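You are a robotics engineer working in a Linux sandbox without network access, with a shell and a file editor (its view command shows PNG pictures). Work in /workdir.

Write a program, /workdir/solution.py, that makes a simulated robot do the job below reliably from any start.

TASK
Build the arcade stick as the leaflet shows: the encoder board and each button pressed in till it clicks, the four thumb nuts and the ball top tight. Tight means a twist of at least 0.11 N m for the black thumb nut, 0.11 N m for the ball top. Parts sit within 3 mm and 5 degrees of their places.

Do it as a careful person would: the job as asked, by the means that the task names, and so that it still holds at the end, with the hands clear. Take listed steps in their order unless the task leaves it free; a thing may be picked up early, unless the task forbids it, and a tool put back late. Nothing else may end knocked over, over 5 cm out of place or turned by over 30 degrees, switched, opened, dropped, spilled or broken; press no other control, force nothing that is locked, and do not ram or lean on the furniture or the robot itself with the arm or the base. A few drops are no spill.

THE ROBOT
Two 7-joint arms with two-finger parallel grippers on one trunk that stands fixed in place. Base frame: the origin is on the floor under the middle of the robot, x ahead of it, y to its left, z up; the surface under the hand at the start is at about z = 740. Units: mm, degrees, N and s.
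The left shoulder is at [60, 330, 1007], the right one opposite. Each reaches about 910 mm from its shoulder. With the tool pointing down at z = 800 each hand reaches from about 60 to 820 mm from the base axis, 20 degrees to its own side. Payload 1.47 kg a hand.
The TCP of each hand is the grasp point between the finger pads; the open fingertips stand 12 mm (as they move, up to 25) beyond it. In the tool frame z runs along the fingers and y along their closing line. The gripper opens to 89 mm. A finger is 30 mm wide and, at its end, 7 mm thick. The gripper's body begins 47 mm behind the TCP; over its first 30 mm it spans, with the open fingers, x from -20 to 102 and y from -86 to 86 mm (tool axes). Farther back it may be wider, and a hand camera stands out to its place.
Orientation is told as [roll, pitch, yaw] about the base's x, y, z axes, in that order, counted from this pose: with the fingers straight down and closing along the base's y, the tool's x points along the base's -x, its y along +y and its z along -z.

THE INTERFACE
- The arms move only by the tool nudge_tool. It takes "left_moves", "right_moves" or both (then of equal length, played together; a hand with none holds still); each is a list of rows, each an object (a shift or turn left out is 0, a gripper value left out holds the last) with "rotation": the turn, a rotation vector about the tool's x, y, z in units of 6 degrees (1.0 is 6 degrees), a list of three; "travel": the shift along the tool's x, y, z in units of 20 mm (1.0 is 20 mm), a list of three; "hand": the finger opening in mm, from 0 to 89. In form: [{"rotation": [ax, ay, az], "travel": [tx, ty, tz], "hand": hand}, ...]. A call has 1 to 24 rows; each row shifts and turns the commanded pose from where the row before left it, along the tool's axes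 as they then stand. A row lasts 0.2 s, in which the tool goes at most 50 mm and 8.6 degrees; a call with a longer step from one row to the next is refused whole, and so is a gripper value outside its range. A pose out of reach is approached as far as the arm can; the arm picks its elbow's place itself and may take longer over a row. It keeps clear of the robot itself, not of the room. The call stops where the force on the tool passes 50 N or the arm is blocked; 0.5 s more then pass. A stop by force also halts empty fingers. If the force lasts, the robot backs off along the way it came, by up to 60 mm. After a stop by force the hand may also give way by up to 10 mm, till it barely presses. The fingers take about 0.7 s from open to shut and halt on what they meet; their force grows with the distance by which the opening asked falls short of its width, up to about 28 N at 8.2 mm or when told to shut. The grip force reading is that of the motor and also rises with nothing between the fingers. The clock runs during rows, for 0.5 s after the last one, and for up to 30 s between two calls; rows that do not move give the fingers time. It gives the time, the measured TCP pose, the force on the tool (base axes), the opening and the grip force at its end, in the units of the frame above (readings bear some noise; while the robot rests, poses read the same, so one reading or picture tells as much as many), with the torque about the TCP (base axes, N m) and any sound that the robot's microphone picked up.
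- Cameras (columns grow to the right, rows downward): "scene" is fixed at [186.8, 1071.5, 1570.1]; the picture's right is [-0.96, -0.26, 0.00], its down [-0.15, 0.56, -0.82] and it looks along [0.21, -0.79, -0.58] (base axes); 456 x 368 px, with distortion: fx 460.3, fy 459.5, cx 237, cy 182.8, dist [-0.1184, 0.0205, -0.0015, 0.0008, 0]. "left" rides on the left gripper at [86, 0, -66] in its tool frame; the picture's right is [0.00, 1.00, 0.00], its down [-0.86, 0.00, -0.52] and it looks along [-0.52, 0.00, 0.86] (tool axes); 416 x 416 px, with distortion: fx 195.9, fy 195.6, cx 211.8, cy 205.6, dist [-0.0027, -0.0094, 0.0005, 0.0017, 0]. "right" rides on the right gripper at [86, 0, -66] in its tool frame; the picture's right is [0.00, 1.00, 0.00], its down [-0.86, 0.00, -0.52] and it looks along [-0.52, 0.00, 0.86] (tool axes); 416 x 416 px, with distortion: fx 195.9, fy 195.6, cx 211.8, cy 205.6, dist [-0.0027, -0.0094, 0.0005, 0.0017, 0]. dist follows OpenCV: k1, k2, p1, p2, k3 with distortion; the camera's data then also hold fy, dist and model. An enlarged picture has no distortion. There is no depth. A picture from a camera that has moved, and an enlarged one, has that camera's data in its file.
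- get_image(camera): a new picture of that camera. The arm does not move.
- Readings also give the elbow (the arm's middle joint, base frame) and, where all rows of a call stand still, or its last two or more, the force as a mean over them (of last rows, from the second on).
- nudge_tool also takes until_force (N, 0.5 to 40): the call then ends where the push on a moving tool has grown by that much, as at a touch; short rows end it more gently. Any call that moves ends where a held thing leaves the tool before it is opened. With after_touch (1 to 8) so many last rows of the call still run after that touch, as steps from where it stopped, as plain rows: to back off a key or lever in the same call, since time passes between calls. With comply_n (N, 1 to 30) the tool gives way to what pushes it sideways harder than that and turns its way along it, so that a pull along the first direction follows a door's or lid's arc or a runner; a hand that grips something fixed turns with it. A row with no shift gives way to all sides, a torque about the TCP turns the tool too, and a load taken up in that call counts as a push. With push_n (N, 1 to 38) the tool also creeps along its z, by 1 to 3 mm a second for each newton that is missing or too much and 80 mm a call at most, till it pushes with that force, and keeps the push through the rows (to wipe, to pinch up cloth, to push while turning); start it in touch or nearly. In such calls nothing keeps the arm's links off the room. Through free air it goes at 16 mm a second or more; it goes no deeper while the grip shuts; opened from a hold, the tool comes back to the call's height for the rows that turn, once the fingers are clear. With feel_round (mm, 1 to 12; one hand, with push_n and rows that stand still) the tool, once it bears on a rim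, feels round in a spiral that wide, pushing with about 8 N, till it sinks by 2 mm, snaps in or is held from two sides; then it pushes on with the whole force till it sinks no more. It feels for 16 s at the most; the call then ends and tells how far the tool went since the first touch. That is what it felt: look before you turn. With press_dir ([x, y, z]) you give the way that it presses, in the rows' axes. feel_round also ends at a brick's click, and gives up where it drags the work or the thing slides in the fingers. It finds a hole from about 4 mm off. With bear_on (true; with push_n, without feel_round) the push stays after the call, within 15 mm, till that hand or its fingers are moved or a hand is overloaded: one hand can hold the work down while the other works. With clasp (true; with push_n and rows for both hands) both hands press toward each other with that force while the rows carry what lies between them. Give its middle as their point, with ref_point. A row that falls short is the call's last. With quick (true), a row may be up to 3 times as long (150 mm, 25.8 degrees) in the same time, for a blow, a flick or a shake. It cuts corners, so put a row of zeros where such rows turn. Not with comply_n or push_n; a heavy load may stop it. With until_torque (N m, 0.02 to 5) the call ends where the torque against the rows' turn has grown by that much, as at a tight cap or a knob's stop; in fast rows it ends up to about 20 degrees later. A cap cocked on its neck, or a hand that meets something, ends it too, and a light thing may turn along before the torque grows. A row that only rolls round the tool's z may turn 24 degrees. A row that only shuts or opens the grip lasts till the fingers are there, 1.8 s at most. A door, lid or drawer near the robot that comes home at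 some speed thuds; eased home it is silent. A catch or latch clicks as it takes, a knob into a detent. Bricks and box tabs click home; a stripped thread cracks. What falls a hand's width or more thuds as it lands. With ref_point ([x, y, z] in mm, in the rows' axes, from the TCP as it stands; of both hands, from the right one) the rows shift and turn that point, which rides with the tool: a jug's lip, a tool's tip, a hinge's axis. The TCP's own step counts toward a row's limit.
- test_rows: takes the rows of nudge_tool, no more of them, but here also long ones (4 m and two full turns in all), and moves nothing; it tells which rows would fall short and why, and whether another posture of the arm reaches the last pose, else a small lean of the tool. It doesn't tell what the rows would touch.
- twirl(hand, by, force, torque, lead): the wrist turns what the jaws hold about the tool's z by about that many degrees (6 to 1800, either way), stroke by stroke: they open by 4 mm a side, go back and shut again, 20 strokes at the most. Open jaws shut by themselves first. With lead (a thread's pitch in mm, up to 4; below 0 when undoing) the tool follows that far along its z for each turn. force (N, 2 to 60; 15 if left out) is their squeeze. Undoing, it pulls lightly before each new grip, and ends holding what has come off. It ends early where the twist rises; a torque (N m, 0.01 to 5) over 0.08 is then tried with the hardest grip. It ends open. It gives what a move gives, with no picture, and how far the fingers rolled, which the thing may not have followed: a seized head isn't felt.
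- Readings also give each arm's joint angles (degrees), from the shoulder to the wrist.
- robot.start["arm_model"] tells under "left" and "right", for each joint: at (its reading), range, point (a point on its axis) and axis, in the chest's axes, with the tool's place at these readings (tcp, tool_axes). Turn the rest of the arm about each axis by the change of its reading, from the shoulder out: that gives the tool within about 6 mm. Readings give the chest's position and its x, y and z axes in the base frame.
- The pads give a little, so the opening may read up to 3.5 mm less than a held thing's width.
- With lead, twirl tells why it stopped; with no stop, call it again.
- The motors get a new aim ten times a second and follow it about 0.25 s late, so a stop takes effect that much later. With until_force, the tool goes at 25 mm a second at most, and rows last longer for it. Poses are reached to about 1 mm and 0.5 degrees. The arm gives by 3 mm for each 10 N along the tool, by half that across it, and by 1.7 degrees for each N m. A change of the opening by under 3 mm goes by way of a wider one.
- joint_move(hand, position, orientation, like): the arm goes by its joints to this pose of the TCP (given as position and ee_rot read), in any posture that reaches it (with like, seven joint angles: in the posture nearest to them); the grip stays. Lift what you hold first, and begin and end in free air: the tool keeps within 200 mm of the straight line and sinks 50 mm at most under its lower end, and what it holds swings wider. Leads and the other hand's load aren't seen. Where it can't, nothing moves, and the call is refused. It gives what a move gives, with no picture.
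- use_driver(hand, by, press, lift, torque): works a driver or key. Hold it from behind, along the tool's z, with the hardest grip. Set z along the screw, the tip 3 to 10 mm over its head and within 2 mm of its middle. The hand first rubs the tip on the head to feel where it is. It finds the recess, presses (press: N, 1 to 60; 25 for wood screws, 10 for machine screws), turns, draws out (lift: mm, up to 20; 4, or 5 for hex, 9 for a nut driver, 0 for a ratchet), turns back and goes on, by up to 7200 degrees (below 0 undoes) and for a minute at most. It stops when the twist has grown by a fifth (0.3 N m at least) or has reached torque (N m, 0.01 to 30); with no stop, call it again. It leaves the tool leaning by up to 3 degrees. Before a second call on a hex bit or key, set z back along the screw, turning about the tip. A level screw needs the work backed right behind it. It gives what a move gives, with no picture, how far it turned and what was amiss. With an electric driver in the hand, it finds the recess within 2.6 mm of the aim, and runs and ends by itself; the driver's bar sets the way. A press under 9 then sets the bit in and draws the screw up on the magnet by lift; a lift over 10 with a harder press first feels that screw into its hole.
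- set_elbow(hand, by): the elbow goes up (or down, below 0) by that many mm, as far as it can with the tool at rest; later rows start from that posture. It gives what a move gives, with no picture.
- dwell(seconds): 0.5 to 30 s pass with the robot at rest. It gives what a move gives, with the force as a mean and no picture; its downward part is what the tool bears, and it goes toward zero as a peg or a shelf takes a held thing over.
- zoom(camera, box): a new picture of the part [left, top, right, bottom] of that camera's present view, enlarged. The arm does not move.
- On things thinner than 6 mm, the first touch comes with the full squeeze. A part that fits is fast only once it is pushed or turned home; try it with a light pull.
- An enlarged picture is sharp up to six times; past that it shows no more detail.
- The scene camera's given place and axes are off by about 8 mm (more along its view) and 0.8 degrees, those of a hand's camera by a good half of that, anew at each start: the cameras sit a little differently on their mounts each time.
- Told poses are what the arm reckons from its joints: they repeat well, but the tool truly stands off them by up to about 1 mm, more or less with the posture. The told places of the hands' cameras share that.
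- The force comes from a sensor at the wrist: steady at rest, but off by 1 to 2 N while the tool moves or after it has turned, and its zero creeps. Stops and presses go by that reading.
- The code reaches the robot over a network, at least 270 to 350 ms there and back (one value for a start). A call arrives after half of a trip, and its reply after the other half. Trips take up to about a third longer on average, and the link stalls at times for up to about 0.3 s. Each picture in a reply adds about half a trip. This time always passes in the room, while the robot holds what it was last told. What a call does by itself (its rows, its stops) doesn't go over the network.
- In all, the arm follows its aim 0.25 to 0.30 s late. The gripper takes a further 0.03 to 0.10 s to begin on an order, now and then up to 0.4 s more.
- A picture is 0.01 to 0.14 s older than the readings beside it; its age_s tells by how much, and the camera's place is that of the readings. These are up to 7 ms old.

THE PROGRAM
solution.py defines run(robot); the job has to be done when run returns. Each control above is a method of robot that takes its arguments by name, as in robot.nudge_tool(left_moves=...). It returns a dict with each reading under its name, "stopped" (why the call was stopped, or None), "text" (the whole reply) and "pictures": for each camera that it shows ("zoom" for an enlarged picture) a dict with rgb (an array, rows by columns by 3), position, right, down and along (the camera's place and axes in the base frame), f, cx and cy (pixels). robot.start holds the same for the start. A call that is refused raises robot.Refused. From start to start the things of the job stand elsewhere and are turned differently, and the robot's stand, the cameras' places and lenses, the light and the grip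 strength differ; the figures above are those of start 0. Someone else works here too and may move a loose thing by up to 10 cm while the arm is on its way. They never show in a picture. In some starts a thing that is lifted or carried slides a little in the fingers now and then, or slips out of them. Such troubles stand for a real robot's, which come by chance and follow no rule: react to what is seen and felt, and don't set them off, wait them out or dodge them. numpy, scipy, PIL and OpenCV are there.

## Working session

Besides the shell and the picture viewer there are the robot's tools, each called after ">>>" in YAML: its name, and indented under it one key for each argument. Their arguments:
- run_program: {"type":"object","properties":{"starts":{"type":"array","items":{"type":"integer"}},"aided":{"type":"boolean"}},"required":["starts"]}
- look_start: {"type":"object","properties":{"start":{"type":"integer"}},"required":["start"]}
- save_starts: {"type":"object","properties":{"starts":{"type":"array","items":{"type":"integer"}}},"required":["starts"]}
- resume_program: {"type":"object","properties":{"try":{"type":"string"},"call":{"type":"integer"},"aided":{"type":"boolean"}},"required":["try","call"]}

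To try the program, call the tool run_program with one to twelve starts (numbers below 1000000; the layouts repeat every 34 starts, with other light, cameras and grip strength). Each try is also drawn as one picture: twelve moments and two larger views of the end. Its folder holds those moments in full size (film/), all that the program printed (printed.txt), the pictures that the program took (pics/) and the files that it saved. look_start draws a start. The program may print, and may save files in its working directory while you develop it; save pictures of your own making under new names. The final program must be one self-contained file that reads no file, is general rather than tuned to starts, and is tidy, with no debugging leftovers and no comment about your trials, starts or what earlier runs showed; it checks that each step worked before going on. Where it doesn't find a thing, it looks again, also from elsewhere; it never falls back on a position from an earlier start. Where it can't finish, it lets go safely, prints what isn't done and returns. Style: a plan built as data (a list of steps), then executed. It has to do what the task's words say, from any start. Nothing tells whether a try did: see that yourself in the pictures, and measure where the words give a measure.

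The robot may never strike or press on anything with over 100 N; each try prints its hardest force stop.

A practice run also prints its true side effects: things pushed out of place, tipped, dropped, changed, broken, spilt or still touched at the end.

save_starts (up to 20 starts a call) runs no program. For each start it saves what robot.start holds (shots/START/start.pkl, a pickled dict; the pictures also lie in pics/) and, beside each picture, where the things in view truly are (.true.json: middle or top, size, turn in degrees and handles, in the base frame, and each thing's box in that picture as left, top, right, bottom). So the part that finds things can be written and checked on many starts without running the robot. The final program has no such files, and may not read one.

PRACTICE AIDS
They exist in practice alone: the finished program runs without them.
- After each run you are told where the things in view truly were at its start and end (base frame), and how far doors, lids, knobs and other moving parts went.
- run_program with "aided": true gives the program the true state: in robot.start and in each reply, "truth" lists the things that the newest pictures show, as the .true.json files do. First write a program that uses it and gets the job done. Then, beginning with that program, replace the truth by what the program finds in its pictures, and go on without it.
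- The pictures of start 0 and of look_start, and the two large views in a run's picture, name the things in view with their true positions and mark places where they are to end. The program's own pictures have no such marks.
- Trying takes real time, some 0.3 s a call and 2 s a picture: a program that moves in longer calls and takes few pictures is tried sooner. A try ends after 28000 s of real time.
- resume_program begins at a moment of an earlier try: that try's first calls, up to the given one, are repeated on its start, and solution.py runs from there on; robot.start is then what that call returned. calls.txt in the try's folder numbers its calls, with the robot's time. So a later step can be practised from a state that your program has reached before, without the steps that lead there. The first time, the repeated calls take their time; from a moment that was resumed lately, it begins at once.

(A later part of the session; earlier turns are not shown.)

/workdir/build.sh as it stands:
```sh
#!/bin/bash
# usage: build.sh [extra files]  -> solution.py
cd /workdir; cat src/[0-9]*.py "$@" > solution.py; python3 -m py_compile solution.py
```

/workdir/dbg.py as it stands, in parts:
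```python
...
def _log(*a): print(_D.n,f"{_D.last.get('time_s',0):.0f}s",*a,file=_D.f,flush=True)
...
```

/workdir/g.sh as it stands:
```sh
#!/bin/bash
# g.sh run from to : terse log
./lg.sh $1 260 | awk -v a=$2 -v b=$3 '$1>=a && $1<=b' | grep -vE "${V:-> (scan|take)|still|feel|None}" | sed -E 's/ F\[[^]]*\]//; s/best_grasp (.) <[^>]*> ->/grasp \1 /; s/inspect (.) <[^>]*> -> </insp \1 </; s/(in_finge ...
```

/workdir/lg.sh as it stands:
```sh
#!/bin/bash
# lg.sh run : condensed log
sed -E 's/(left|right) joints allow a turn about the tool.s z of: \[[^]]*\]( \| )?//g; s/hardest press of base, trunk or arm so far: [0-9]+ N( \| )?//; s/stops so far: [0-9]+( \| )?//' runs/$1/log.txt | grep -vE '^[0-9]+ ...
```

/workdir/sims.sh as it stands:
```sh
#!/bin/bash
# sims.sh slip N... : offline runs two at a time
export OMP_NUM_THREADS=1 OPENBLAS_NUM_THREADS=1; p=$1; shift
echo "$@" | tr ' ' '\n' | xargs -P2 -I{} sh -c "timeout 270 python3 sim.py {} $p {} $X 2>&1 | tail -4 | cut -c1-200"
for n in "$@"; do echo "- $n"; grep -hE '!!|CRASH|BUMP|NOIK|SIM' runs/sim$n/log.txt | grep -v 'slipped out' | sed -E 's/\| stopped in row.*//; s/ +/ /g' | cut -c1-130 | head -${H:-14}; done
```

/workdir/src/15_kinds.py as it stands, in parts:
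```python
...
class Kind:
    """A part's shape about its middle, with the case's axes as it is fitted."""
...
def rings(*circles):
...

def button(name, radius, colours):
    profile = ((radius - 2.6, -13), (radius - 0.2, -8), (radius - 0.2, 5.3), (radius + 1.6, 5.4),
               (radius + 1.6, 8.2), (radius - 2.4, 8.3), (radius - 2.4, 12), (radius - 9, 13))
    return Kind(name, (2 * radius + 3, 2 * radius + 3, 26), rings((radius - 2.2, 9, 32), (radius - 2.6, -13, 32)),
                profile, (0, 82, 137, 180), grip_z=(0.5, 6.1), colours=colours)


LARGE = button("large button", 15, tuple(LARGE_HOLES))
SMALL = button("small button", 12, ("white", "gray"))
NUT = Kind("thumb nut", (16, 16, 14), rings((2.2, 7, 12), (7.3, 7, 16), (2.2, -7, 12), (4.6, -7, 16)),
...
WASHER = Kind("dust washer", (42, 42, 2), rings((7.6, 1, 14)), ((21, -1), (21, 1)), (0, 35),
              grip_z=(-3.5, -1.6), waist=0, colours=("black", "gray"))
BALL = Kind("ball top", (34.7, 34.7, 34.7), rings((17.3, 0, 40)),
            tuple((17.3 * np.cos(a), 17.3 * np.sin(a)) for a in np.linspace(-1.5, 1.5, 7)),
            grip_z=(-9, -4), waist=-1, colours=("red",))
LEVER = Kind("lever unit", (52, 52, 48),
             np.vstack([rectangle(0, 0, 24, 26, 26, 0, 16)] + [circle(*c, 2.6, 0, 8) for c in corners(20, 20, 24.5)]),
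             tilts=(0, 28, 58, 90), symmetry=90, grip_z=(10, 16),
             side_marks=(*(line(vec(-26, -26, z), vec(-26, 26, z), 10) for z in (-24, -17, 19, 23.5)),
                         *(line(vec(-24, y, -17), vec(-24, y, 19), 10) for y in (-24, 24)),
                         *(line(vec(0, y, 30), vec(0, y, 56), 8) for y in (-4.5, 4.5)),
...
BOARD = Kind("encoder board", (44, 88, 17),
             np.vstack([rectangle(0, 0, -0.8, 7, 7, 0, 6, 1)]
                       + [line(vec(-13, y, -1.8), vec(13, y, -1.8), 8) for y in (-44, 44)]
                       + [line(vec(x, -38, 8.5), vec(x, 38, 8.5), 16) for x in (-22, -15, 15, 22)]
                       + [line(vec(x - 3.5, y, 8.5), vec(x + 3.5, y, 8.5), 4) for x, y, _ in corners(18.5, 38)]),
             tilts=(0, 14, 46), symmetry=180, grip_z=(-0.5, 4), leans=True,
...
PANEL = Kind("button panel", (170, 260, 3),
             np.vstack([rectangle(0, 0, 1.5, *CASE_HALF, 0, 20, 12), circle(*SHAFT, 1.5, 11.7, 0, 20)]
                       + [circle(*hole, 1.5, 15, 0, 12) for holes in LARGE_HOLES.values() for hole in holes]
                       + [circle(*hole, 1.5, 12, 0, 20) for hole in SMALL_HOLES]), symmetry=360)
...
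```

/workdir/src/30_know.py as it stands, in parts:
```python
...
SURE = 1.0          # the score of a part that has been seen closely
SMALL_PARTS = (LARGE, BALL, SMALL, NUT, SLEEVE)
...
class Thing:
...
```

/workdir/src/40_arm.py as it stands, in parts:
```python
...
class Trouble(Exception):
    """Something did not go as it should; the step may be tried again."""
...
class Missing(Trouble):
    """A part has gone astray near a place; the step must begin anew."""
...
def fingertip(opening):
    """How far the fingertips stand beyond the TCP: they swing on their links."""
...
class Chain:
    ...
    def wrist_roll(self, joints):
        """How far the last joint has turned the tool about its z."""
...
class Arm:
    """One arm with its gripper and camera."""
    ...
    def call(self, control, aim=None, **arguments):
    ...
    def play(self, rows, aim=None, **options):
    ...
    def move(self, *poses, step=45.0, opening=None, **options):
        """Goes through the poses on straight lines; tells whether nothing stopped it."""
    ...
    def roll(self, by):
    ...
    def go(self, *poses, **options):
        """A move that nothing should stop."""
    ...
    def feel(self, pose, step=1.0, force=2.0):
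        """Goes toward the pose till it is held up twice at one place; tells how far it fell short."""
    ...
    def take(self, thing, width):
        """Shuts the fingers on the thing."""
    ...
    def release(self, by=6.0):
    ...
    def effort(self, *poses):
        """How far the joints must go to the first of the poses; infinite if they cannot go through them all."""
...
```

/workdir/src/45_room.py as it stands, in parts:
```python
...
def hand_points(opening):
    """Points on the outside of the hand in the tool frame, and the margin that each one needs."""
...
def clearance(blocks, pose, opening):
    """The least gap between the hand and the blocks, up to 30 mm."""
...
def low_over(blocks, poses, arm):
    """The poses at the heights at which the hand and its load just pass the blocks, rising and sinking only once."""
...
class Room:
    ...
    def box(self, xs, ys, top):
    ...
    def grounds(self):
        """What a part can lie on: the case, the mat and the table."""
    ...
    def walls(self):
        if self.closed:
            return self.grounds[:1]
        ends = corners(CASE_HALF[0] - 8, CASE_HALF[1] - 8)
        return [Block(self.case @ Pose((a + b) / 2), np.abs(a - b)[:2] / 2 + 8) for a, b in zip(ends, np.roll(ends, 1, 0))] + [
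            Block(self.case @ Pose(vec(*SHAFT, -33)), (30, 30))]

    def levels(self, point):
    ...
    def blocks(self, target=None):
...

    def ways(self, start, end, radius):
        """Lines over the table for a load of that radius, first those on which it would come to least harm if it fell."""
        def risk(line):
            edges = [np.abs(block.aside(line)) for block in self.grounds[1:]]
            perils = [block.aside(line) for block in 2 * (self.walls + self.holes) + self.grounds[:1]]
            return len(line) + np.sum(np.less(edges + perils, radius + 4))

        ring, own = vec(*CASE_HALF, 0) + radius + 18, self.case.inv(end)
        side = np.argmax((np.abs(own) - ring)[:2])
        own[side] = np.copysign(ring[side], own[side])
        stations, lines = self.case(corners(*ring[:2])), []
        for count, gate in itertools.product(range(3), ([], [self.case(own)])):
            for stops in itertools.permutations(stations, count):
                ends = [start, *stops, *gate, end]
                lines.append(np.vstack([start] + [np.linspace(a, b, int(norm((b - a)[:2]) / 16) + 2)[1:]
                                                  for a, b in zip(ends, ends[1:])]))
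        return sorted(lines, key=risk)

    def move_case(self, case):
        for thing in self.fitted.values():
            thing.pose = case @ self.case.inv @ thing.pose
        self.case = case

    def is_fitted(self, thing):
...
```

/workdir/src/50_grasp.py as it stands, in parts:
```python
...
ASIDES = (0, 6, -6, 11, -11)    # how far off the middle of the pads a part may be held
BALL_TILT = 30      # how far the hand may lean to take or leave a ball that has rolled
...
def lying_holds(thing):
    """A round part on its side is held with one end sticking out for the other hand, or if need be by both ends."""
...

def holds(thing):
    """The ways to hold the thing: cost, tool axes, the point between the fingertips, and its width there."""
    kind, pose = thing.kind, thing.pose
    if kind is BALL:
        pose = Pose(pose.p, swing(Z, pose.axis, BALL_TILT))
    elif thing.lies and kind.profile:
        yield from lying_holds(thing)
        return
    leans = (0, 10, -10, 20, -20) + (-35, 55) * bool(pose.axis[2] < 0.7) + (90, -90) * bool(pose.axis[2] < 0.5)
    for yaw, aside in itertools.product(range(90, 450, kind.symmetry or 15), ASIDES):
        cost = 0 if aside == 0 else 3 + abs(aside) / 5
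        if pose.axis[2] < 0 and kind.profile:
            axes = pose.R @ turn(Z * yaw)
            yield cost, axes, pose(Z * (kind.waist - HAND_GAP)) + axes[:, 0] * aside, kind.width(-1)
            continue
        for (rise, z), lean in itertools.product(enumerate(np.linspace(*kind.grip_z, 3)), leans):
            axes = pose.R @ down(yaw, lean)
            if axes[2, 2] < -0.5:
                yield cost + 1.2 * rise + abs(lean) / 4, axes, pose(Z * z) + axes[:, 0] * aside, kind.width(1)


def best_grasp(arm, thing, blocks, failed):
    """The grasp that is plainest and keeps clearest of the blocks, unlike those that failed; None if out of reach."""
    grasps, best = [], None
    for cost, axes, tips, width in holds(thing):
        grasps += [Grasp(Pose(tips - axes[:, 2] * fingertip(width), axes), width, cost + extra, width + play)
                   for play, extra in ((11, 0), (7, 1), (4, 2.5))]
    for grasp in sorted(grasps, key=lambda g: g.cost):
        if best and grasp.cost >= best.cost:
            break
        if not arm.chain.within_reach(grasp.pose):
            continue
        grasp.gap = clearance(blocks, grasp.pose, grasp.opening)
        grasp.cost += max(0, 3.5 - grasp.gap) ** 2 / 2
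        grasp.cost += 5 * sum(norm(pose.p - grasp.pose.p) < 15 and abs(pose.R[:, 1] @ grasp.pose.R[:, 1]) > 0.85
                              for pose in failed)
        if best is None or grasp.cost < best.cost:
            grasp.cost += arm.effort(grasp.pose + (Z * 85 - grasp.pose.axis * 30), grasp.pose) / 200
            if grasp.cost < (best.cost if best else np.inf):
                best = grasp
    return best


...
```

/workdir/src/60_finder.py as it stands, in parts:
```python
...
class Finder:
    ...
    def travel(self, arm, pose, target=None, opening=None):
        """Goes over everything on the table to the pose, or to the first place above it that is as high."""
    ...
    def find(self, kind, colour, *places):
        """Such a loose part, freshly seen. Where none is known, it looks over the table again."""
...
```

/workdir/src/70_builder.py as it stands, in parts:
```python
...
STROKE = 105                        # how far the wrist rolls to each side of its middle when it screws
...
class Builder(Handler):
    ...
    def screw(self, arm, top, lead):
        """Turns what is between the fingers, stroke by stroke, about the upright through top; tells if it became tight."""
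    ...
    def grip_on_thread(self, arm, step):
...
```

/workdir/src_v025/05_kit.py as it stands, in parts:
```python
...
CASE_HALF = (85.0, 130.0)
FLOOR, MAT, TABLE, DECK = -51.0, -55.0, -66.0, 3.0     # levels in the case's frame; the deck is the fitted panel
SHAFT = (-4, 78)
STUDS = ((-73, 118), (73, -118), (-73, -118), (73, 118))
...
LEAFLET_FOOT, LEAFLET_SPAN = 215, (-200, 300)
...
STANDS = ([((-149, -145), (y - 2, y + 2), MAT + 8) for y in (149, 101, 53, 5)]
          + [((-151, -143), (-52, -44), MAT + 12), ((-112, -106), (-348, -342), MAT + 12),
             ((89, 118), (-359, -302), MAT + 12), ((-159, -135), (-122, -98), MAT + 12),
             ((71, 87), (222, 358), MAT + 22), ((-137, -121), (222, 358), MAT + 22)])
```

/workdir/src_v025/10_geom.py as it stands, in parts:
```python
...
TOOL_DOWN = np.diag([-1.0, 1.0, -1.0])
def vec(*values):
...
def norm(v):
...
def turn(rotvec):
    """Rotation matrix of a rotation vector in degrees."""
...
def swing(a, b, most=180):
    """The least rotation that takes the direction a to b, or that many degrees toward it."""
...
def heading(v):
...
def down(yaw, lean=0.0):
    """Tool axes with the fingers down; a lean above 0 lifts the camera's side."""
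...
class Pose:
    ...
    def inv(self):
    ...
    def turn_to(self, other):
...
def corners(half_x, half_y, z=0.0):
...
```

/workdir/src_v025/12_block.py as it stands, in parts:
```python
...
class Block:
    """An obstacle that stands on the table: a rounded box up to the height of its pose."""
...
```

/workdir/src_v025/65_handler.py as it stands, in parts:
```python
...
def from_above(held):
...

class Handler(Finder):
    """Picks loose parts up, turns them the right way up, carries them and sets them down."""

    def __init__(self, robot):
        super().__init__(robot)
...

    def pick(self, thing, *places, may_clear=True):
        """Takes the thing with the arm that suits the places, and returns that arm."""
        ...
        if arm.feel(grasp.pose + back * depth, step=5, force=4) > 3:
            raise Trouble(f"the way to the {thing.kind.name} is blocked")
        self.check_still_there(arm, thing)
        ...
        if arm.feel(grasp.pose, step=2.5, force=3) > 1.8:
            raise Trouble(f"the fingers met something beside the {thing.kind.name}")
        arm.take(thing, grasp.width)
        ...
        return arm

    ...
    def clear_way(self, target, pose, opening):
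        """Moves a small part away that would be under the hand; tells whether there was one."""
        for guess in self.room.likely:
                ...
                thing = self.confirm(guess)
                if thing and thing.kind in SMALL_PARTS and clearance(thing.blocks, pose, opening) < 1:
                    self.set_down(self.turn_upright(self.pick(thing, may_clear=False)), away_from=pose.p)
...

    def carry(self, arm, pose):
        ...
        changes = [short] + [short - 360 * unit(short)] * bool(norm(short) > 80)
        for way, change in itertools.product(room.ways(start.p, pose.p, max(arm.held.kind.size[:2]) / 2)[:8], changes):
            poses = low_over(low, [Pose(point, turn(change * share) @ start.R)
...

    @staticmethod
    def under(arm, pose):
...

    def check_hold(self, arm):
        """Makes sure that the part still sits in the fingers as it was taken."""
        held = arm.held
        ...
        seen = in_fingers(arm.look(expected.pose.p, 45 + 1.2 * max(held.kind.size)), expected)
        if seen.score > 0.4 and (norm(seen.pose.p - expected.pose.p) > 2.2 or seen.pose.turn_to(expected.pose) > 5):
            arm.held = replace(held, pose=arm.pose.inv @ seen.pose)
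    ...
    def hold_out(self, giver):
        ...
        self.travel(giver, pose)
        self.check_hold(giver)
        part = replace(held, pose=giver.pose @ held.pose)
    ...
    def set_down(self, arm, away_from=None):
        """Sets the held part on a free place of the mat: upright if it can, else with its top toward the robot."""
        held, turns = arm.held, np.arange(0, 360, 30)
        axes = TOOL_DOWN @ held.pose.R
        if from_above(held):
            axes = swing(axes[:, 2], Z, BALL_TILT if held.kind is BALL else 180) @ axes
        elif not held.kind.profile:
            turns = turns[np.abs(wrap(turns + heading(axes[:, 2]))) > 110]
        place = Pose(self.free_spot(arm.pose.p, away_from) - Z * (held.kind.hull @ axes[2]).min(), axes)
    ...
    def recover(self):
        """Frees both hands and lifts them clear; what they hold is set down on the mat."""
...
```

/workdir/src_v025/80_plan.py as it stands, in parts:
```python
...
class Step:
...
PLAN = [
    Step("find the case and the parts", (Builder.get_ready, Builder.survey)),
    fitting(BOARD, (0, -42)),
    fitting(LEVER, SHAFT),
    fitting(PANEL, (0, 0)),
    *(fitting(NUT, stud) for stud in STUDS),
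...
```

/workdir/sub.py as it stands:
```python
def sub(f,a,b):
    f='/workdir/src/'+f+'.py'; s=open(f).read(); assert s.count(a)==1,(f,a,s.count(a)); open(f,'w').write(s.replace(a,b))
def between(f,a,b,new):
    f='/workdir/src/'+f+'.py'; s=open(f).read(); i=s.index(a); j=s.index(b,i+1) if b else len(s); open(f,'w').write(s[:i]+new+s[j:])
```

```bash
cd /workdir && export OMP_NUM_THREADS=1 OPENBLAS_NUM_THREADS=1 && cat > e.py <<'E'
from sub import *
between('15_kinds','def button(','LARGE = ','''def button(name, radius, colours):
    foot, flange, cap = radius - 2.9, radius + 1.6, radius - 2.4
    profile = ((foot, -13), (radius - 0.2, -8), (radius - 0.2, 5.1), (flange, 5.2), (flange, 6.9),
               (cap, 7), (cap, 12), (radius - 9, 13))
    marks = rings((foot, -13, 32), (flange, 7.1, 32), (cap + 0.4, 8.2, 32))
    return Kind(name, (2 * flange, 2 * flange, 26), marks, profile, (0, 82, 137, 180), grip_z=(0.5, 6.1), colours=colours)


''')
# grasps
sub('50_grasp','''def holds(thing):''','''def askew_holds(thing):
    """With the fingers straight down, a lever that leans is held by its shaft and a board by its long edges."""
    pose = thing.pose
    axes = down(heading(pose.axis if thing.kind is LEVER else pose.R[:, 1]))
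    if thing.kind is LEVER:
        point, width, asides = pose(Z * 44), 9.5, (0, -6)
    else:
        section = pose([(x, 0, z) for x in (-22, 22) for z in (-3, 8.5)])
        point, width, asides = vec(*section.mean(0)[:2], section[1::2, 2].min()), np.ptp(section @ axes[:, 1]), ASIDES
    for aside, depth, yaw in itertools.product(asides, (7, 4), (0, 180)):
        yield 18 - depth + abs(aside) / 5, axes @ turn(Z * yaw), point + axes @ [aside, 0, depth], width


def holds(thing):''')
sub('50_grasp','''        yield from lying_holds(thing)
        return
''','''        yield from lying_holds(thing)
        return
    elif not kind.profile:
        yield from askew_holds(thing)
''')
sub('50_grasp','grasp.cost += 5 * sum(','grasp.cost += 8 * sum(')
sub('45_room','''        ends = corners(CASE_HALF[0] - 8, CASE_HALF[1] - 8)
        return [Block(self.case @ Pose((a + b) / 2), np.abs(a - b)[:2] / 2 + 8) for a, b in zip(ends, np.roll(ends, 1, 0))] + [
            Block(self.case @ Pose(vec(*SHAFT, -33)), (30, 30))]
''','''        ends = corners(CASE_HALF[0] - 2, CASE_HALF[1] - 2)
        walls = [Block(self.case @ Pose((a + b) / 2), np.abs(a - b)[:2] / 2 + 2) for a, b in zip(ends, np.roll(ends, 1, 0))]
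        posts = [Block(self.case @ Pose(vec(*stud, 0)), radius=7) for stud in STUDS]
        return walls + posts + [Block(self.case @ Pose(vec(*SHAFT, -33)), (30, 30))]
''')
between('45_room','    def ways(','    def move_case','''    def ways(self, start, end, radius):
        """Lines over the table for a load of that radius, first those on which it would come to least harm if it fell."""
        gully = self.box((CASE_HALF[0], LEAFLET_FOOT), (-CASE_HALF[1], CASE_HALF[1]), MAT)
        perils = 4 * self.holes + 2 * [gully] + self.grounds[:1] * (1 if self.closed else 2)
        perils += [thing.blocks[0] for thing in self.likely] + [self.box(*stand) for stand in STANDS]

        def risk(line):
            edges = [np.abs(block.aside(line)) for block in self.grounds[:1] * 2 + self.grounds]
            return len(line) + np.sum(np.less(edges + [block.aside(line) for block in perils], radius + 4))

        def through(*stops):
            ends = [start, *stops, end]
            legs = [np.linspace(a, b, int(norm((b - a)[:2]) / 16) + 2)[1:] for a, b in zip(ends, ends[1:])]
            return np.vstack([start, *legs])

        ring, own = vec(*CASE_HALF, 0) + radius + 14, self.case.inv(end)
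        gates = [[]] + [[self.case(np.where(way, way * ring, own))] for way in (X, -X, Y, -Y)]
        stations = self.case(corners(*ring[:2]))
        lines = [through(*stops, *gate) for count in range(3) for stops in itertools.permutations(stations, count)
                 for gate in gates]
        return sorted(lines, key=risk)

''')
sub('65_handler','''            raise Trouble(f"the fingers met something beside the {thing.kind.name}")''','''            raise Missing(f"the fingers met something beside the {thing.kind.name}", thing.pose.p)''')
sub('65_handler','''            raise Trouble(f"the way to the {thing.kind.name} is blocked")''','''            raise Missing(f"the way to the {thing.kind.name} is blocked", thing.pose.p)''')
sub('65_handler','''"""Moves a small part away''','''"""Moves a part away''')
sub('65_handler','''if thing and thing.kind in SMALL_PARTS and clearance''','''if thing and thing.kind is not PANEL and clearance''')
between('65_handler','        for way, change in itertools.product(','    @staticmethod','''        for way, change in itertools.product(room.ways(start.p, pose.p, np.mean(arm.held.kind.size[:2]) / 2)[:8], changes):
            shares = np.linspace(0, 1, max(len(way), int(norm(change) / 8) + 2))
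            points = np.transpose([np.interp(shares, np.linspace(0, 1, len(way)), values) for values in way.T])
            poses = low_over(low, [Pose(point, turn(change * share) @ start.R) for point, share in zip(points, shares)], arm)
            if arm.effort(*poses[::2], pose) < np.inf and all(clearance(blocks, at, arm.opening) > least for at in poses):
                if arm.move(*poses, pose + Z * max(0, poses[-1].p[2] - pose.p[2]), step=17):
                    return
                room.changed.append(arm.pose.p)
                break
        self.travel(arm, pose)

''')
sub('65_handler','''    def check_hold(self, arm):
        """Makes sure that the part still sits in the fingers as it was taken."""''','''    def check_hold(self, arm, slack=5):
        """Makes sure that the part still sits in the fingers as it was taken, to that many degrees."""''')
sub('65_handler','seen.pose.turn_to(expected.pose) > 5)','seen.pose.turn_to(expected.pose) > slack)')
sub('65_handler','self.check_hold(giver)','self.check_hold(giver, 10)')
sub('65_handler','''        held, turns = arm.held, np.arange(0, 360, 30)
        axes = TOOL_DOWN @ held.pose.R
        if from_above(held):
            axes = swing(axes[:, 2], Z, BALL_TILT if held.kind is BALL else 180) @ axes
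        elif not held.kind.profile:
''','''        held, turns, axes = arm.held, np.arange(0, 360, 30), most_upright(arm)
        if held.kind is LEVER and axes[2, 2] < 0.8:
''')
sub('65_handler','''class Handler(''','''def most_upright(arm):
    """The held part's axes when it is as upright as it can be without the hand reaching under it."""
    held, hand = arm.held, hand_points(round(arm.opening))[0]
    for lean in (60, BALL_TILT, 15)[held.kind is BALL:] if from_above(held) else ():
        tool = swing(TOOL_DOWN @ held.pose.axis, Z, lean) @ TOOL_DOWN
        if (hand @ tool[2]).min() > (held.hull @ tool[2]).min() - 5:
            return tool @ held.pose.R
    return TOOL_DOWN @ held.pose.R


class Handler(''')
E
python3 e.py; ./build.sh dbg.py; H=8 ./sims.sh 0.1 21 28 3 24
```

```text
21 80s sim 4339s unseated: ['ball top']
28 85s sim 2299s unseated: []
3 93s sim 1897s unseated: []
24 191s sim 566s unseated: ['button panel', 'shaft sleeve', 'dust washer', 'thumb nut', 'thumb nut', 'thumb nut', 'thumb nut', 'large button', 'large button', 'large button', 'large button', 'large bu
- 21
479 1190s nudge_tool heard: thud SIM [ 371. -114. 764.] t0 
548 1280s !! fit the blue large button at (0, 14): the large button does not go in
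820 1737s nudge_tool heard: thud SIM [ 484. -121. 764.] t82 
876 1833s nudge_tool heard: thud SIM [498. 76. 822.] t0 
1058 2307s !! fit the ball top at (-4, 78): the ball top has not run home
1118 2597s !! fit the ball top at (-4, 78): the ball top has not run home
1178 2887s !! fit the ball top at (-4, 78): the ball top has not run home
1238 3176s !! fit the ball top at (-4, 78): the ball top has not run home
- 28
448 1149s nudge_tool heard: thud SIM [408. -84. 767.] t82 
671 1533s nudge_tool heard: thud SIM [ 301. -131. 767.] t82 
886 1900s !! fit the shaft sleeve at (-4, 78): the shaft sleeve has slid in the fingers
949 2017s nudge_tool heard: thud SIM [ 405. -101. 768.] t0 
1061 2299s !! the arcade stick is built
- 3
848 1897s !! the arcade stick is built
- 24
101 158s nudge_tool heard: thud SIM [ 435. -180. 786.] t58 
187 291s nudge_tool heard: thud SIM [ 492. -150. 784.] t28 
287 443s !! fit the button panel at (0, 0): the panel is not on the case
371 562s !! fit the button panel at (0, 0): no button panel is to be found
373 566s !! not done: fit the button panel at (0, 0); fit the thumb nut at (-73, 118); fit the thumb nut at (73, -118); fit the th
```

```bash
cd /workdir && cat sim.py | cut -c1-260; W=150 V='> scan' ./g.sh sim24 255 288
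```

```text
"""crude offline stand-in (renderer + contacts) to exercise all code paths: sim.py N [slip prob] [seed] [extra files]"""
from dev import *
import json,os,time,dev
KS={'lever unit':LEVER,'button panel':PANEL,'shaft sleeve':SLEEVE,'dust washer':WASHER,'encoder board':BOARD,'black thumb nut':NUT,'large button':LARGE}
COL=dict(red=(210,40,35),yellow=(215,180,30),green=(30,150,55),blue=(35,75,200),white=(235,235,235),black=(40,40,42))
class Sim:
    class Refused(Exception): pass
    def __init__(s,n,slip,seed):
        s.rng=np.random.default_rng(seed); s.slip=slip; s.start=pickle.load(open(f'/workdir/shots/{n}/start.pkl','rb')); s.st=dict(s.start); s.t=0
        s.A={k:Arm(s,k) for k in('left','right')}
        T=json.load(open(glob.glob(f'/workdir/shots/{n}/pics/*scene.true.json')[0]))['things']
        s.case=Pose([vec(*t['centre'][:2],806)+[25,-290,0] for t in T if 'panel' in t['name']][0]); s.room=Room(s.case,list(s.A.values()))
        for a in s.A.values(): a.chain.corner=vec(-1e4,-1e4); a.obj=None
        cols=[c for c in LARGE_HOLES for _ in (0,1)]; s.T=[]
        for t in T:
            k=KS[t['name']]; R=turn(Z*(t['yaw']+(90 if k in(BOARD,PANEL) else 0)))@turn(Y*t['tilt']*(k is not BOARD))
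            s.T.append(Thing(k,Pose(vec(*t['centre'])+Z*(k is PANEL)*.5,R),cols.pop() if k is LARGE else 'black',1.))
        for k,c in [(LARGE,c) for c in cols]+[(SMALL,'white')]*2+[(BALL,'red')]:
            while True:
                p=s.case([s.rng.uniform(-170,120),s.rng.uniform(-380,-170),0])
                if all(norm((p-t.pose.p)[:2])>60 for t in s.T) and len(s.room.levels(p))==1: break
            s.T.append(Thing(k,Pose(p,Rotation.random(random_state=seed).as_matrix() if k is BALL and seed%2 else np.eye(3)),c,1.))
        for t in s.T:
            t.state=0
            if t.kind is not PANEL: s.drop(t)
    def seat(s,t,tol=1.2):
        for st in FULL:
            if st.kind is t.kind and norm((s.case(st.seat.p)-t.pose(Z*-17*(t.kind is BALL)))[:2])<tol and t.pose.axis[2]>.98: return st
    def support(s,t):
        st=s.seat(t)
        if st: return s.case(st.seat.p)[2]+{NUT:4.5-t.state*.7/360,BALL:6-t.state/360,LARGE:1.3*(not t.state),SMALL:1.3*(not t.state)}.get(t.kind,0)
        st=s.seat(t,6)
        if st: return s.case(st.seat.p)[2]+st.fit.entry
        return max([0]+[b.top for b in s.room.grounds+[s.room.box(*x) for x in STANDS] if b.aside(t.pose.p)<0])+t.pose.p[2]-t.foot[2]
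    def drop(s,t):
        if t.kind not in(BALL,BOARD,PANEL) and (t.kind.profile or t.lies): a=angle(t.pose.axis,Z); t.pose=Pose(t.pose.p,turn(Z*heading(t.pose.axis))@turn(Y*min(t.kind.tilts,key=lambda x:abs(x-a))))
        t.pose=Pose(vec(*t.pose.p[:2],s.support(t)),t.pose.R)
        if t.kind is PANEL and s.seat(t): s.room.fitted[1]=t
    def set(s,a,pose,j=None):
        a.pose=pose; j=a.chain.solve(pose) if j is None else j
        if j is not None: a.joints=np.array(j)
        else:
            tool=a.chain.forward(a.joints)[0]; a.joints[6]+=np.sign(a.chain.axes[6]@a.chain.tool.axis)*turn_of(tool.R.T@pose.R)[2]; s.msg.append('NOIK')
        if a.obj: a.obj.pose=pose@a.hold
    def reply(s,dt,stopped=None,**k):
        s.t+=dt+.35
        for n,a in s.A.items(): s.st.update({n+'_position':a.pose.p.round(2).tolist(),n+'_ee_rot':roll_pitch_yaw(a.pose.R@TOOL_DOWN),n+'_joint angles':a.joints.round(1).tolist(),n+'_gripper_width':a.opening,n+'_elbow':a.chain.forward(a.joints)[1][3]})
        return dict(s.st,time_s=s.t,stopped=stopped,text='\n'.join(list(dict.fromkeys(s.msg))+[stopped or '']),**k)
    def grip(s,a,w):
        if a.obj:
            if w>a.opening:
                t,a.obj=a.obj,None
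                if all(b.obj is not t for b in s.A.values()):
                    if t.pose.p[2]-s.support(t)>25 and t.kind not in (BALL,BOARD): t.pose=Pose(t.pose.p+s.rng.normal(0,12,3),turn(Z*s.rng.uniform(0,360))@turn(Y*s.rng.choice(t.kind.tilts)))
                    s.drop(t)
            else: return
        for t in s.T:
            h=a.pose.inv(t.hull); c=a.pose.inv(t.pose.p); end=-np.sign((a.pose.R.T@t.pose.axis)[2] if abs(t.pose.axis@a.pose.axis)>.6 else (a.pose.R.T@t.pose.axis)[0]*c[0]); wd=t.kind.width(1 if t.kind is BALL else end) if abs(t.pose.axis@a.pose.R[:,1])<.8 els
            if t.kind is not PANEL and w<wd<a.opening and abs(c[1])<5 and h[:,0].min()<15 and h[:,0].max()>-15 and h[:,2].min()<fingertip(wd) and c[2]>-40:
                a.obj,a.hold,w=t,a.pose.inv@t.pose+-Y*c[1],wd; a.due=s.rng.uniform(40,250) if s.rng.random()<s.slip else 1e9; a.gone=0
        a.opening=w
    def maybe_slip(s,a,d):
        if a.obj and a.obj.kind is not PANEL:
            a.gone+=d
            if a.gone>a.due:
                t=a.obj; a.due=1e9
                if s.rng.random()<.3: a.hold=a.hold+vec(3,0,2); return
                a.obj=None; a.opening=0; R=Rotation.random(random_state=s.rng.integers(1e6)).as_matrix() if t.kind is BALL else turn(Z*s.rng.uniform(0,360))@turn(Y*s.rng.choice(t.kind.tilts)*(t.kind is not BOARD))
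                t.pose=Pose(t.pose.p+s.rng.normal(0,12,3),R); s.drop(t); s.msg.append(f'heard: thud SIM {t.pose.p.round()} t{angle(t.pose.axis,Z):.0f}'); return True
    def touch(s,a):
        if a.obj: return s.support(a.obj)-a.obj.pose.p[2]+7*(a.obj.kind is PANEL and bool(s.seat(a.obj,6)))
        if a.opening>2: return -1
        tip=a.pose(Z*fingertip(0)); return max([0]+[b.top for b in s.room.walls+s.room.grounds+[b for t in s.T if t.kind.profile for b in t.blocks] if b.aside(tip)<3])-tip[2]
    def joint_move(s,hand,position,orientation,like):
        json.dumps([position,orientation,like]); s.msg=[]; a=s.A[hand]; path=np.array([a.chain.forward(j)[0].p for j in np.linspace(a.joints,like,11)])
        d=unit(path[-1]-path[0]); off=path-path[0]
        if norm(off-np.outer(off@d,d)).max()>200 or min(path[0,2],path[-1,2])-path[:,2].min()>50: raise s.Refused('no way')
        s.set(a,Pose(vec(*position),rot(orientation)),like); return s.reply(2)
    def nudge_tool(s,left_moves=(),right_moves=(),until_force=None,push_n=None,feel_round=None):
        json.dumps([left_moves,right_moves]); s.msg=[]; n=max(len(left_moves),len(right_moves)); assert 1<=n<=24
        s.P0=[t for t in s.T if t.kind is PANEL][0].pose
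        for i in range(n):
            for a,rows in zip(s.A.values(),(left_moves,right_moves)):
                if not rows: continue
                r=rows[i]; tr,ro=vec(*r.get('travel',[0,0,0]))*20,vec(*r.get('rotation',[0,0,0]))*6
                assert norm(tr)<=50 and norm(ro)<=(24 if not tr.any() and not ro[:2].any() else 8.6),(tr,ro)
                z=a.pose.p[2]; s.set(a,a.pose@Pose(tr,turn(ro)),None if i==n-1 else a.joints)
                if 'hand' in r: s.grip(a,r['hand'])
                if s.maybe_slip(a,norm(tr)): s.set(a,a.pose); return s.reply(.2*i+.5,f'stopped in row {i+1}: the held thing left the tool')
                d=s.touch(a)
                if push_n:
                    for t in s.T:
                        if t.kind in(LARGE,SMALL,BOARD) and not t.state and s.seat(t) and norm((t.pose.p-a.pose.p)[:2])<14: t.state=1; s.drop(t); s.msg.append('heard: snap')
                    s.set(a,a.pose+Z*max(s.touch(a),-20))
                elif d>0 and a.pose.p[2]<z:
                    s.set(a,a.pose+Z*d)
                    if until_force: return s.reply(.2*i+.5,'the force on the tool changed by as much as was asked')
                    s.msg.append('BUMP')
            if left_moves and right_moves:
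                L,R=s.A.values(); P=[t for t in s.T if t.kind is PANEL][0]; w=norm(L.pose(Z*fingertip(L.opening))-R.pose(Z*fingertip(R.opening)))
                if i==0 and not L.obj: s.w0=w
                if not L.obj and w<s.w0-9: L.obj,L.hold,s.w1=P,L.pose.inv@P.pose,w
                elif L.obj and w>s.w1+1: L.obj=None; P.pose=s.P0; s.drop(P)
                elif L.obj and s.rng.random()<.03: s.set(L,L.pose); s.set(R,R.pose); return s.reply(1,f'stopped in row {i+1}: the held thing left the tool')
        return s.reply(.2*n+.5)
    def twirl(s,hand,by,force,lead,torque=None):
        json.dumps([by,torque]); s.msg=[]; a=s.A[hand]; s.grip(a,0); t=a.obj; top=2200 if t and s.seat(t) else 1e9
        done=min(by,top-(t.state if t else 0))
        if t: t.state+=done
        s.set(a,a.pose@Pose(Z*lead*abs(done)/360,turn(Z*done))); s.grip(a,a.opening+8)
        if done<by: s.msg.append('stopped: the twist at the wrist rose to the torque asked for')
        return s.reply(9,strokes=2)
    def polys(s):
        out=[]; c=s.case; r=s.room
        def box(pose,hx,hy,z0,z1,col,layer=None):
            a,b=pose(corners(hx,hy,z0)),pose(corners(hx,hy,z1))
            return [(np.array([a[i],a[i-1],b[i-1],b[i]]),vec(*col)*(.6+.08*i)) for i in range(4)]+[(b,vec(*col))]
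        disc=lambda pose,x,y,z,rad,col:(pose(circle(x,y,z,rad,0,32)[:,:3]),vec(*col))
        for ext,lv,col in((TABLE_EXTENT,TABLE,(150,148,138)),(MAT_EXTENT,MAT,(110,150,160))):
            b=r.box(*ext,lv); out+=box(b.pose,*b.half,-11,0,col)
        items=[]
        cs=box(c,85,130,-55,-1,(40,40,60))+[(c(corners(79,124,-1)),vec(20,40,80)),(c(corners(60,110,-33)),vec(22,44,86)),(c(corners(30,30,-33)+[*SHAFT,0]),vec(40,80,140))]
        for t in sorted(s.T,key=lambda t:t.hull[:,2].max() if t.kind is not LEVER else t.pose.p[2]):
            k,p=t.kind,t.pose; col=vec(*COL[t.colour]); eye=p.inv(s.eye)
            if k is BALL:
                ps=[(p(k.edges(s,p)[:,:3]),col)]+[disc(p,0,0,-17,3,col*.4)]*bool(unit(eye)[2]<-.2)
            elif k.profile:
                rg=[p(circle(0,0,z,rad,0,32)[:,:3]) for rad,z in k.profile]; ps=[]; idx=list(range(len(rg)))[::1 if eye[2]>0 else -1]
                for i,j in zip(idx,idx[1:]): ps+=[(np.vstack([rg[i],rg[j]]),col*.7),(rg[j],col)]
                m=k.marks[0 if eye[2]>0 else -17 if k is NUT else -1]; ps.append(disc(p,0,0,m[2],norm(m[:2]),col*.8 if k in(LARGE,SMALL) else (110,130,130)))
            elif k is LEVER: ps=box(p,26,26,-24,24,(50,50,50))+[disc(p,*q,2.6,(180,180,180)) for q in corners(20,20,24.5)] if not t.lies else [((p@Pose(np.zeros(3),turn(Y*-90)))(corners(hx,hy,z)+X*x),vec(*c)) for x,hx,hy,z,c in((46,22,4.5,0,(220,220,220)),(1,1
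            elif k is PANEL: ps=box(p,85,130,-1.5,1.5,(205,205,205))+[disc(p,*h,1.5,rad,(20,45,90)) for h,rad in [(SHAFT,11.7)]+[(h,15) for h in sum(LARGE_HOLES.values(),())]+[(h,12) for h in SMALL_HOLES]]
            else: ps=box(p,22,44,-3.4,-1.8,(20,60,130))+box(p,7,7,-1.8,-.8,(25,25,25))+sum((box(p@Pose(X*x),3.5,38,-1.8,8.5,(230,230,220)) for x in(-18.5,18.5)),[])
            if r.grounds[0].aside(p.p)<0: cs+=ps
            else: items.append((p.p[2],ps))
        for _,ps in sorted(items+[(805,cs)],key=lambda i:i[0]): out+=ps
        return out
    def zoom(s,camera,box):
        json.dumps(box); assert min(box)>=0 and max(box)<=416; s.t+=.6; L=s.start['pictures'][camera]; k=416/(box[2]-box[0]); s.pose=cam=s.A[camera].pose@CAMERA; s.eye=cam.p
        f,c=L['f']*k,(vec(L['cx'],L['cy'])-box[:2])*k; im=np.full((832,832,3),90,'u1')
        for pts,col in s.polys():
            q=cam.inv(pts)
            if q[:,2].max()<20: continue
            if q[:,2].min()<20: q=np.vstack([np.linspace(a,b,60) for a,b in zip(q,np.roll(q,1,0))]); q=q[q[:,2]>20]
            uv=(q[:,:2]/q[:,2:]*f+c)*2+.5
            cv2.fillConvexPoly(im,cv2.convexHull(np.int32(np.clip(uv,-1e5,1e5)*16)),[float(x) for x in col],8,4)
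        im=np.clip(cv2.resize(im,(416,416),interpolation=cv2.INTER_AREA)+s.rng.normal(0,1.5,(416,416,3)),0,255).astype('u1')
        return dict(truth=[dict(name=t.kind.name,centre=t.pose.p,tilt=round(angle(t.pose.axis,Z))) for t in s.T],pictures=dict(zoom=dict(rgb=im,f=f,cx=c[0],cy=c[1],position=cam.p,right=cam.R[:,0],down=cam.R[:,1],along=cam.R[:,2])))
FULL=PLAN[1:]
if __name__=='__main__':
    n,slip,seed=int(sys.argv[1]),float(sys.argv[2]),int(sys.argv[3])
    for f in ['dbg.py']+sys.argv[4:]: exec(compile(open(f).read(),f,'exec'),vars(dev))
    r=Sim(n,slip,seed); os.makedirs(f'runs/sim{n}',exist_ok=True); os.chdir(f'runs/sim{n}'); t0=time.time(); dev.run(r)
    import builtins; builtins.print(n,f'{time.time()-t0:.0f}s sim {r.t:.0f}s unseated:',[t.kind.name for t in r.T if not r.seat(t)])
255 396s sight [468. 229. 869.5]y54.0t0 -> < button [466.8 227.4 869.3] t0 0.81> TRUE[panel [-0. 0. -0.4] t0] 
256 398s move [468. 229. 869.5]y54.0t0 -3.00 8 -> True 
257 401s move [473. 171. 869.5]y36.0t0 -3.00 8 -> True 
258 403s move [478. 113. 869.5]y18.0t0 -3.00 8 -> True 
259 404s nudge_tool stopped in row 6: the held thing left the tool 
259 404s move [483. 55. 869.5]y-0.0t0 -3.00 8 -> False 
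261 404s sight [481.8 69.5 869.5]y4.5t0 -> < button [479.8 69.4 869.3] t0 0.80> TRUE[panel [0. 0. -0.4] t0] 
262 407s move [483. 55. 869.5]y-0.0t0 -3.00 8 -> True 
264 407s sight [483. 55. 869.5]y-0.0t0 -> < button [481. 55.1 869.3] t0 0.80> TRUE[panel [0. 0. -0.4] t0] 
265 409s move [485. 54.9 869.5]y-0.0t0 -3.00 2 -> True 
266 411s nudge_tool stopped in row 4: the held thing left the tool 
266 411s move [485. 54.9 829.7]y-0.0t0 -3.00 5 -> False 
268 411s sight [485. 54.9 849.6]y-0.0t0 -> < button [483. 55. 849.4] t0 0.79> TRUE[panel [0. 0. -0.4] t0] 
269 413s move [485. 54.9 829.7]y-0.0t0 -3.00 5 -> True 
271 413s sight [485. 54.9 829.7]y-0.0t0 -> < button [483. 55. 829.5] t0 0.79> TRUE[panel [0. 0. -0.4] t0] 
272 416s move [485. 54.9 829.7]y-0.0t0 -3.00 2 -> True 
273 417s move [485. 54.9 821.7]y-0.0t0 -3.00 2 -> True 
274 421s move [485. 54.9 813.2]y-0.0t0 -3.00 0.70 -> False 
275 422s nudge_tool stopped in row 2: the held thing left the tool 
275 422s move [485. 54.9 814.9]y-0.0t0 7.00 1 -> False 
277 422s sight [485. 54.9 814.5]y-0.0t0 -> < button [485. 55. 814.3] t0 0.79> TRUE[panel [0.1 -0. -0.4] t0] 
278 426s move [485. 54.9 814.9]y-0.0t0 7.00 1 -> True 
287 443s feel L [433. 150. 830.4]y90.0t0 -> 0.00 at [-0. 0. 0.]
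287 443s probe L [433. 150. 809.] 13 3 -> -3.00 
287 443s !! button panel at (0, 0): the panel is not on the case
287 443s > recover 
```

```bash
cd /workdir && sed -i 's/elif L.obj and s.rng.random()<.03/elif L.obj and w<s.w0+.1 and i and s.rng.random()<.03/' sim.py; W=150 V='> scan|still|feel|REFUSED|twirl' ./g.sh sim21 870 1062 | tail -32
```

```text
894 1856s > carry L [495.1 132.9 861.6]y89.9t0
897 1859s in_fingers v897 <gray small [495.1 132.6 835.8] t1 0.73> TRUE[button [-0. -0.1 -0.2] t0] 
907 1876s probe L [495.1 132.9 816.7] 15 3 -> 1.30 
908 1878s nudge_tool heard: snap 
912 1883s > move_case [433. 104.9 806. ]y-0.1t0
912 1883s ===== shaft sleeve at (-4, 78) cpu 73
916 1888s insp L <gray shaft [368.9 -49.8 767.5] t0 0.81> TRUE[sleeve [-0.1 0.2 0. ] t0] 
916 1888s grasp L G([368.9 -49.8 796.6]y90.4t0 c0.1 gap4.5 o25) 
922 1900s take L <gray shaft [368.9 -49.8 767.5] t0 1.00> 14 -> None o=14.0
923 1902s > carry L [429. 182.9 907.6]y90.0t0
925 1907s in_fingers v925 <gray shaft [429. 182.7 878.3] t0 0.99> TRUE[sleeve [-0. -0. -0.2] t0] 
937 1926s insp L <black shaft [429. 182.8 821. ] t0 0.97> TRUE[sleeve [-0. 0.1 0. ] t0] 
939 1928s > move_case [433. 105.1 806. ]y-0.1t0
939 1928s ===== dust washer at (-4, 78) cpu 75
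943 1934s insp L <black dust [286. -4.9 764. ] t0 0.97> TRUE[washer [-0. 0.1 0. ] t0] 
943 1934s grasp L G([286. -4.9 784.5]y60.0t0 c0.2 gap5.5 o53) 
949 1945s take L <black dust [286. -4.9 764. ] t0 1.00> 42 -> None o=42.0
950 1946s > carry L [429.1 183.1 883.5]y59.9t0
952 1951s in_fingers v952 <black dust [429. 183. 862.9] t0 0.96> TRUE[washer [-0. -0.1 -0.1] t0] 
963 1969s insp L <black dust [429.2 183.1 810. ] t0 0.66> TRUE[sleeve [0.2 0.4 -11. ] t0] TRUE[washer [0.2 0.1 0. ] t0] 
965 1971s > move_case [433. 105. 806.]y-0.1t0
965 1971s ===== ball top at (-4, 78) cpu 76
969 1976s with_hole (v967,v969) None 
969 1976s insp L <red ball [279.9 -114.3 768.3] t0 0.99> TRUE[top [0. 0.1 0. ] t9] 
969 1976s grasp L G([279.9 -114.3 783.9]y60.0t0 c0.0 gap9.4 o46) 
975 1988s take L <red ball [279.9 -114.3 768.3] t0 1.00> 34.60 -> None o=34.6
976 1990s > carry L [429.1 183. 895.1]y149.9t0
979 1998s in_fingers v979 <red ball [429.2 182.9 879.3] t0 1.00> TRUE[top [0.1 -0. -0.2] t9] 
1058 2307s probe L [429.1 183. 872.5] 9 3 -> 10.29 
1058 2307s !! ball top at (-4, 78): the ball top has not run home
1058 2307s > recover 
```

```bash
cd /workdir && grep -c 'not run home' runs/0*/log.txt | grep -v ':0'; cat > e.py <<'E'
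from sub import *
between('70_builder','        if proud > 1.8 and tight:','    def screw(','''        if proud > (1.8 if tight else step.fit.caught - 2):
            self.unscrew(arm, step)
        if proud > 1.8 or not tight:
            raise Trouble(f"the {kind.name} has not run home")

    def unscrew(self, arm, step):
        """Turns a part back that sits askew on its thread, and takes it off if it comes with a light pull."""
        self.grip_on_thread(arm, step)
        for _ in range(3):
            arm.roll(STROKE - arm.chain.wrist_roll(arm.joints))
            arm.call("twirl", hand=arm.name, by=-2 * STROKE, force=30, lead=-step.fit.lead)
            arm.release(8)
        kind, width = step.kind, step.kind.width(1)
        arm.take(Thing(kind, Pose(arm.pose(Z * (fingertip(width) + kind.grip_z[0]))), kind.colours[0], SURE), width)
        if arm.feel(arm.aim + Z * 12, step=2, force=4) < 2:
            raise Missing(f"the {kind.name} sat askew on its thread", arm.pose.p)
        arm.release(8)

''')
E
python3 e.py; cat > x_drop2.py <<'E'

# practice only: flat washer picks, then board and lever let go in mid-carry
_rng=np.random.default_rng(); _left={BOARD:2,LEVER:3}
class _S: due=None; v=None
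_carry,_play,_grip=Handler.carry,Arm.play,Arm.grip
def _c(s,arm,pose):
    k=arm.held.kind; d=norm((pose.p-arm.aim.p)[:2])
    _S.due=_rng.uniform(30,d+70) if _left.get(k) and d>100 else None
    try: return _carry(s,arm,pose)
    finally: _S.due=None
def _p2(a,rows,aim=None,**o):
    if a.held and _S.due is not None:
        for i,r in enumerate(rows):
            _S.due-=20*norm(vec(*r.get('travel',[0])))
            if _S.due<0 and i<18:
                _S.due=None; _left[a.held.kind]-=1; _log('!! TESTDROP',a.held.kind.name)
                rows=rows[:i]+[q|{'hand':min(89,a.opening+14)} for q in (rows[i:]+[{}]*3)[:2]]+[{},{'travel':[0,0,-2]},{'travel':[0,0,-1]},{'hand':0}]; aim=None; break
    return _play(a,rows,aim,**o)
def _g(a,o):
    if o or _S.v is None: return _grip(a,o)
    v,_S.v=_S.v,None; z=a.pose.p[2]; aim=a.aim
    if v&1: a.play([{},{},{'hand':39. if v&2 else 0.}],push_n=8)
    else: _grip(a,39 if v&2 else 0)
    o1,z1=a.opening,a.pose.p[2]
    if v&2: a.go(a.aim+Z*4,step=2); _grip(a,0)
    _log(f'!! WTEST v{v} z{z:.1f} {z1-z:.1f} o {o1} {a.opening}')
Handler.carry,Arm.play,Arm.grip=_c,_p2,_g
def _w(b,step):
    for v in [None]+list(_rng.permutation(4)):
        try:
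            t=b.find(WASHER,''); _S.v=v if t.pose.p[2]<754 else None
            b.set_down(b.pick(t))
        except Trouble as e: _log('!!',e); b.recover()
PLAN[4:]=[Step('washer test',(_w,))]
_pf0=perform
def perform(b,s): return _pf0(b,s) or s.kind is BOARD
E
X=x_drop2.py H=12 ./sims.sh 0 18 20 2>&1 | cut -c1-140; H=6 ./sims.sh 0.1 21 24 | cut -c1-140
```

```text
runs/019_start26/log.txt:1
runs/023_start17/log.txt:1
- 18
66 103s !! TESTDROP encoder board
86 132s !! TESTDROP encoder board
136 207s !! TESTDROP lever unit
234 349s !! fit the lever unit at (-4, 78): the fingers did not close on the lever unit
- 20
66 103s !! TESTDROP encoder board
197 303s !! fit the encoder board at (0, -42): no encoder board is to be found
209 323s !! TESTDROP lever unit
229 353s !! fit the lever unit at (-4, 78): the fingers did not close on the lever unit
21 117s sim 2964s unseated: []
24 252s sim 2314s unseated: []
- 21
909 2115s !! fit the ball top at (-4, 78): the ball top sat askew on its thread
1016 2320s !! fit the ball top at (-4, 78): the ball top sat askew on its thread
1176 2794s !! fit the ball top at (-4, 78): the ball top sat askew on its thread
1278 2964s !! the arcade stick is built
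- 24
101 158s nudge_tool heard: thud SIM [ 435. -180. 786.] t58 
187 291s nudge_tool heard: thud SIM [ 492. -150. 784.] t28 
481 1080s nudge_tool heard: thud SIM [385. -71. 758.] t180 
788 1706s !! fit the yellow large button at (14, -60): the large button has slid in the fingers
1089 2314s !! the arcade stick is built
```

```bash
cd /workdir && W=140 V='still|feel|REFUSED|twirl' ./g.sh sim20 64 100 | head -16;  W=140 V='still|feel|REFUSED|twirl' ./g.sh sim18 134 160 | head -12; python3 vw.py 4 300 sim20:74,78 sim18:143,148
```

```text
65 101s take R <blue encoder [621. -263. 748.1] t0 1.00> 44 -> None o=44.0
66 103s > carry R [433. 13. 812.]y-90.0t0
66 103s !! TESTDROP encoder board
67 108s !! encoder board at (0, -42): the encoder board has slipped out of the fingers
67 108s > recover 
73 112s > scan 89.69 -173.36 290.00
80 124s insp L <blue large [323.9 -217. 764. ] t0 0.73> TRUE[button [-0.1 0. 0. ] t0] 
84 129s insp L <blue large [291.6 -117.9 764. ] t0 0.73> TRUE[button [-0.1 0. 0. ] t0] 
84 129s > scan 0 0 290
86 132s > scan -170 0 290
88 135s > scan 0 -200 290
93 143s inspect R <blue large [548.7 -115.3 766.8] t82 0.39> -> None 
93 143s > scan -170 -200 290
95 146s > scan 0 200 290

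134 200s take R <black lever [612. -176. 764.] t0 1.00> 52 -> None o=52.0
135 201s > carry R [429. 183. 843.7]y-90.0t0
136 207s !! TESTDROP lever unit
137 210s !! lever unit at (-4, 78): the lever unit has slipped out of the fingers
137 210s > recover 
142 212s > scan -3.97 -14.99 290.00
144 215s > scan 0 0 290
146 217s > scan 0 -200 290
153 227s insp L <blue lever [373.8 0.9 780.3] t0 0.32> 
153 227s > scan -170 0 290
156 233s > scan 190 0 290
159 238s > scan -170 -200 290
```

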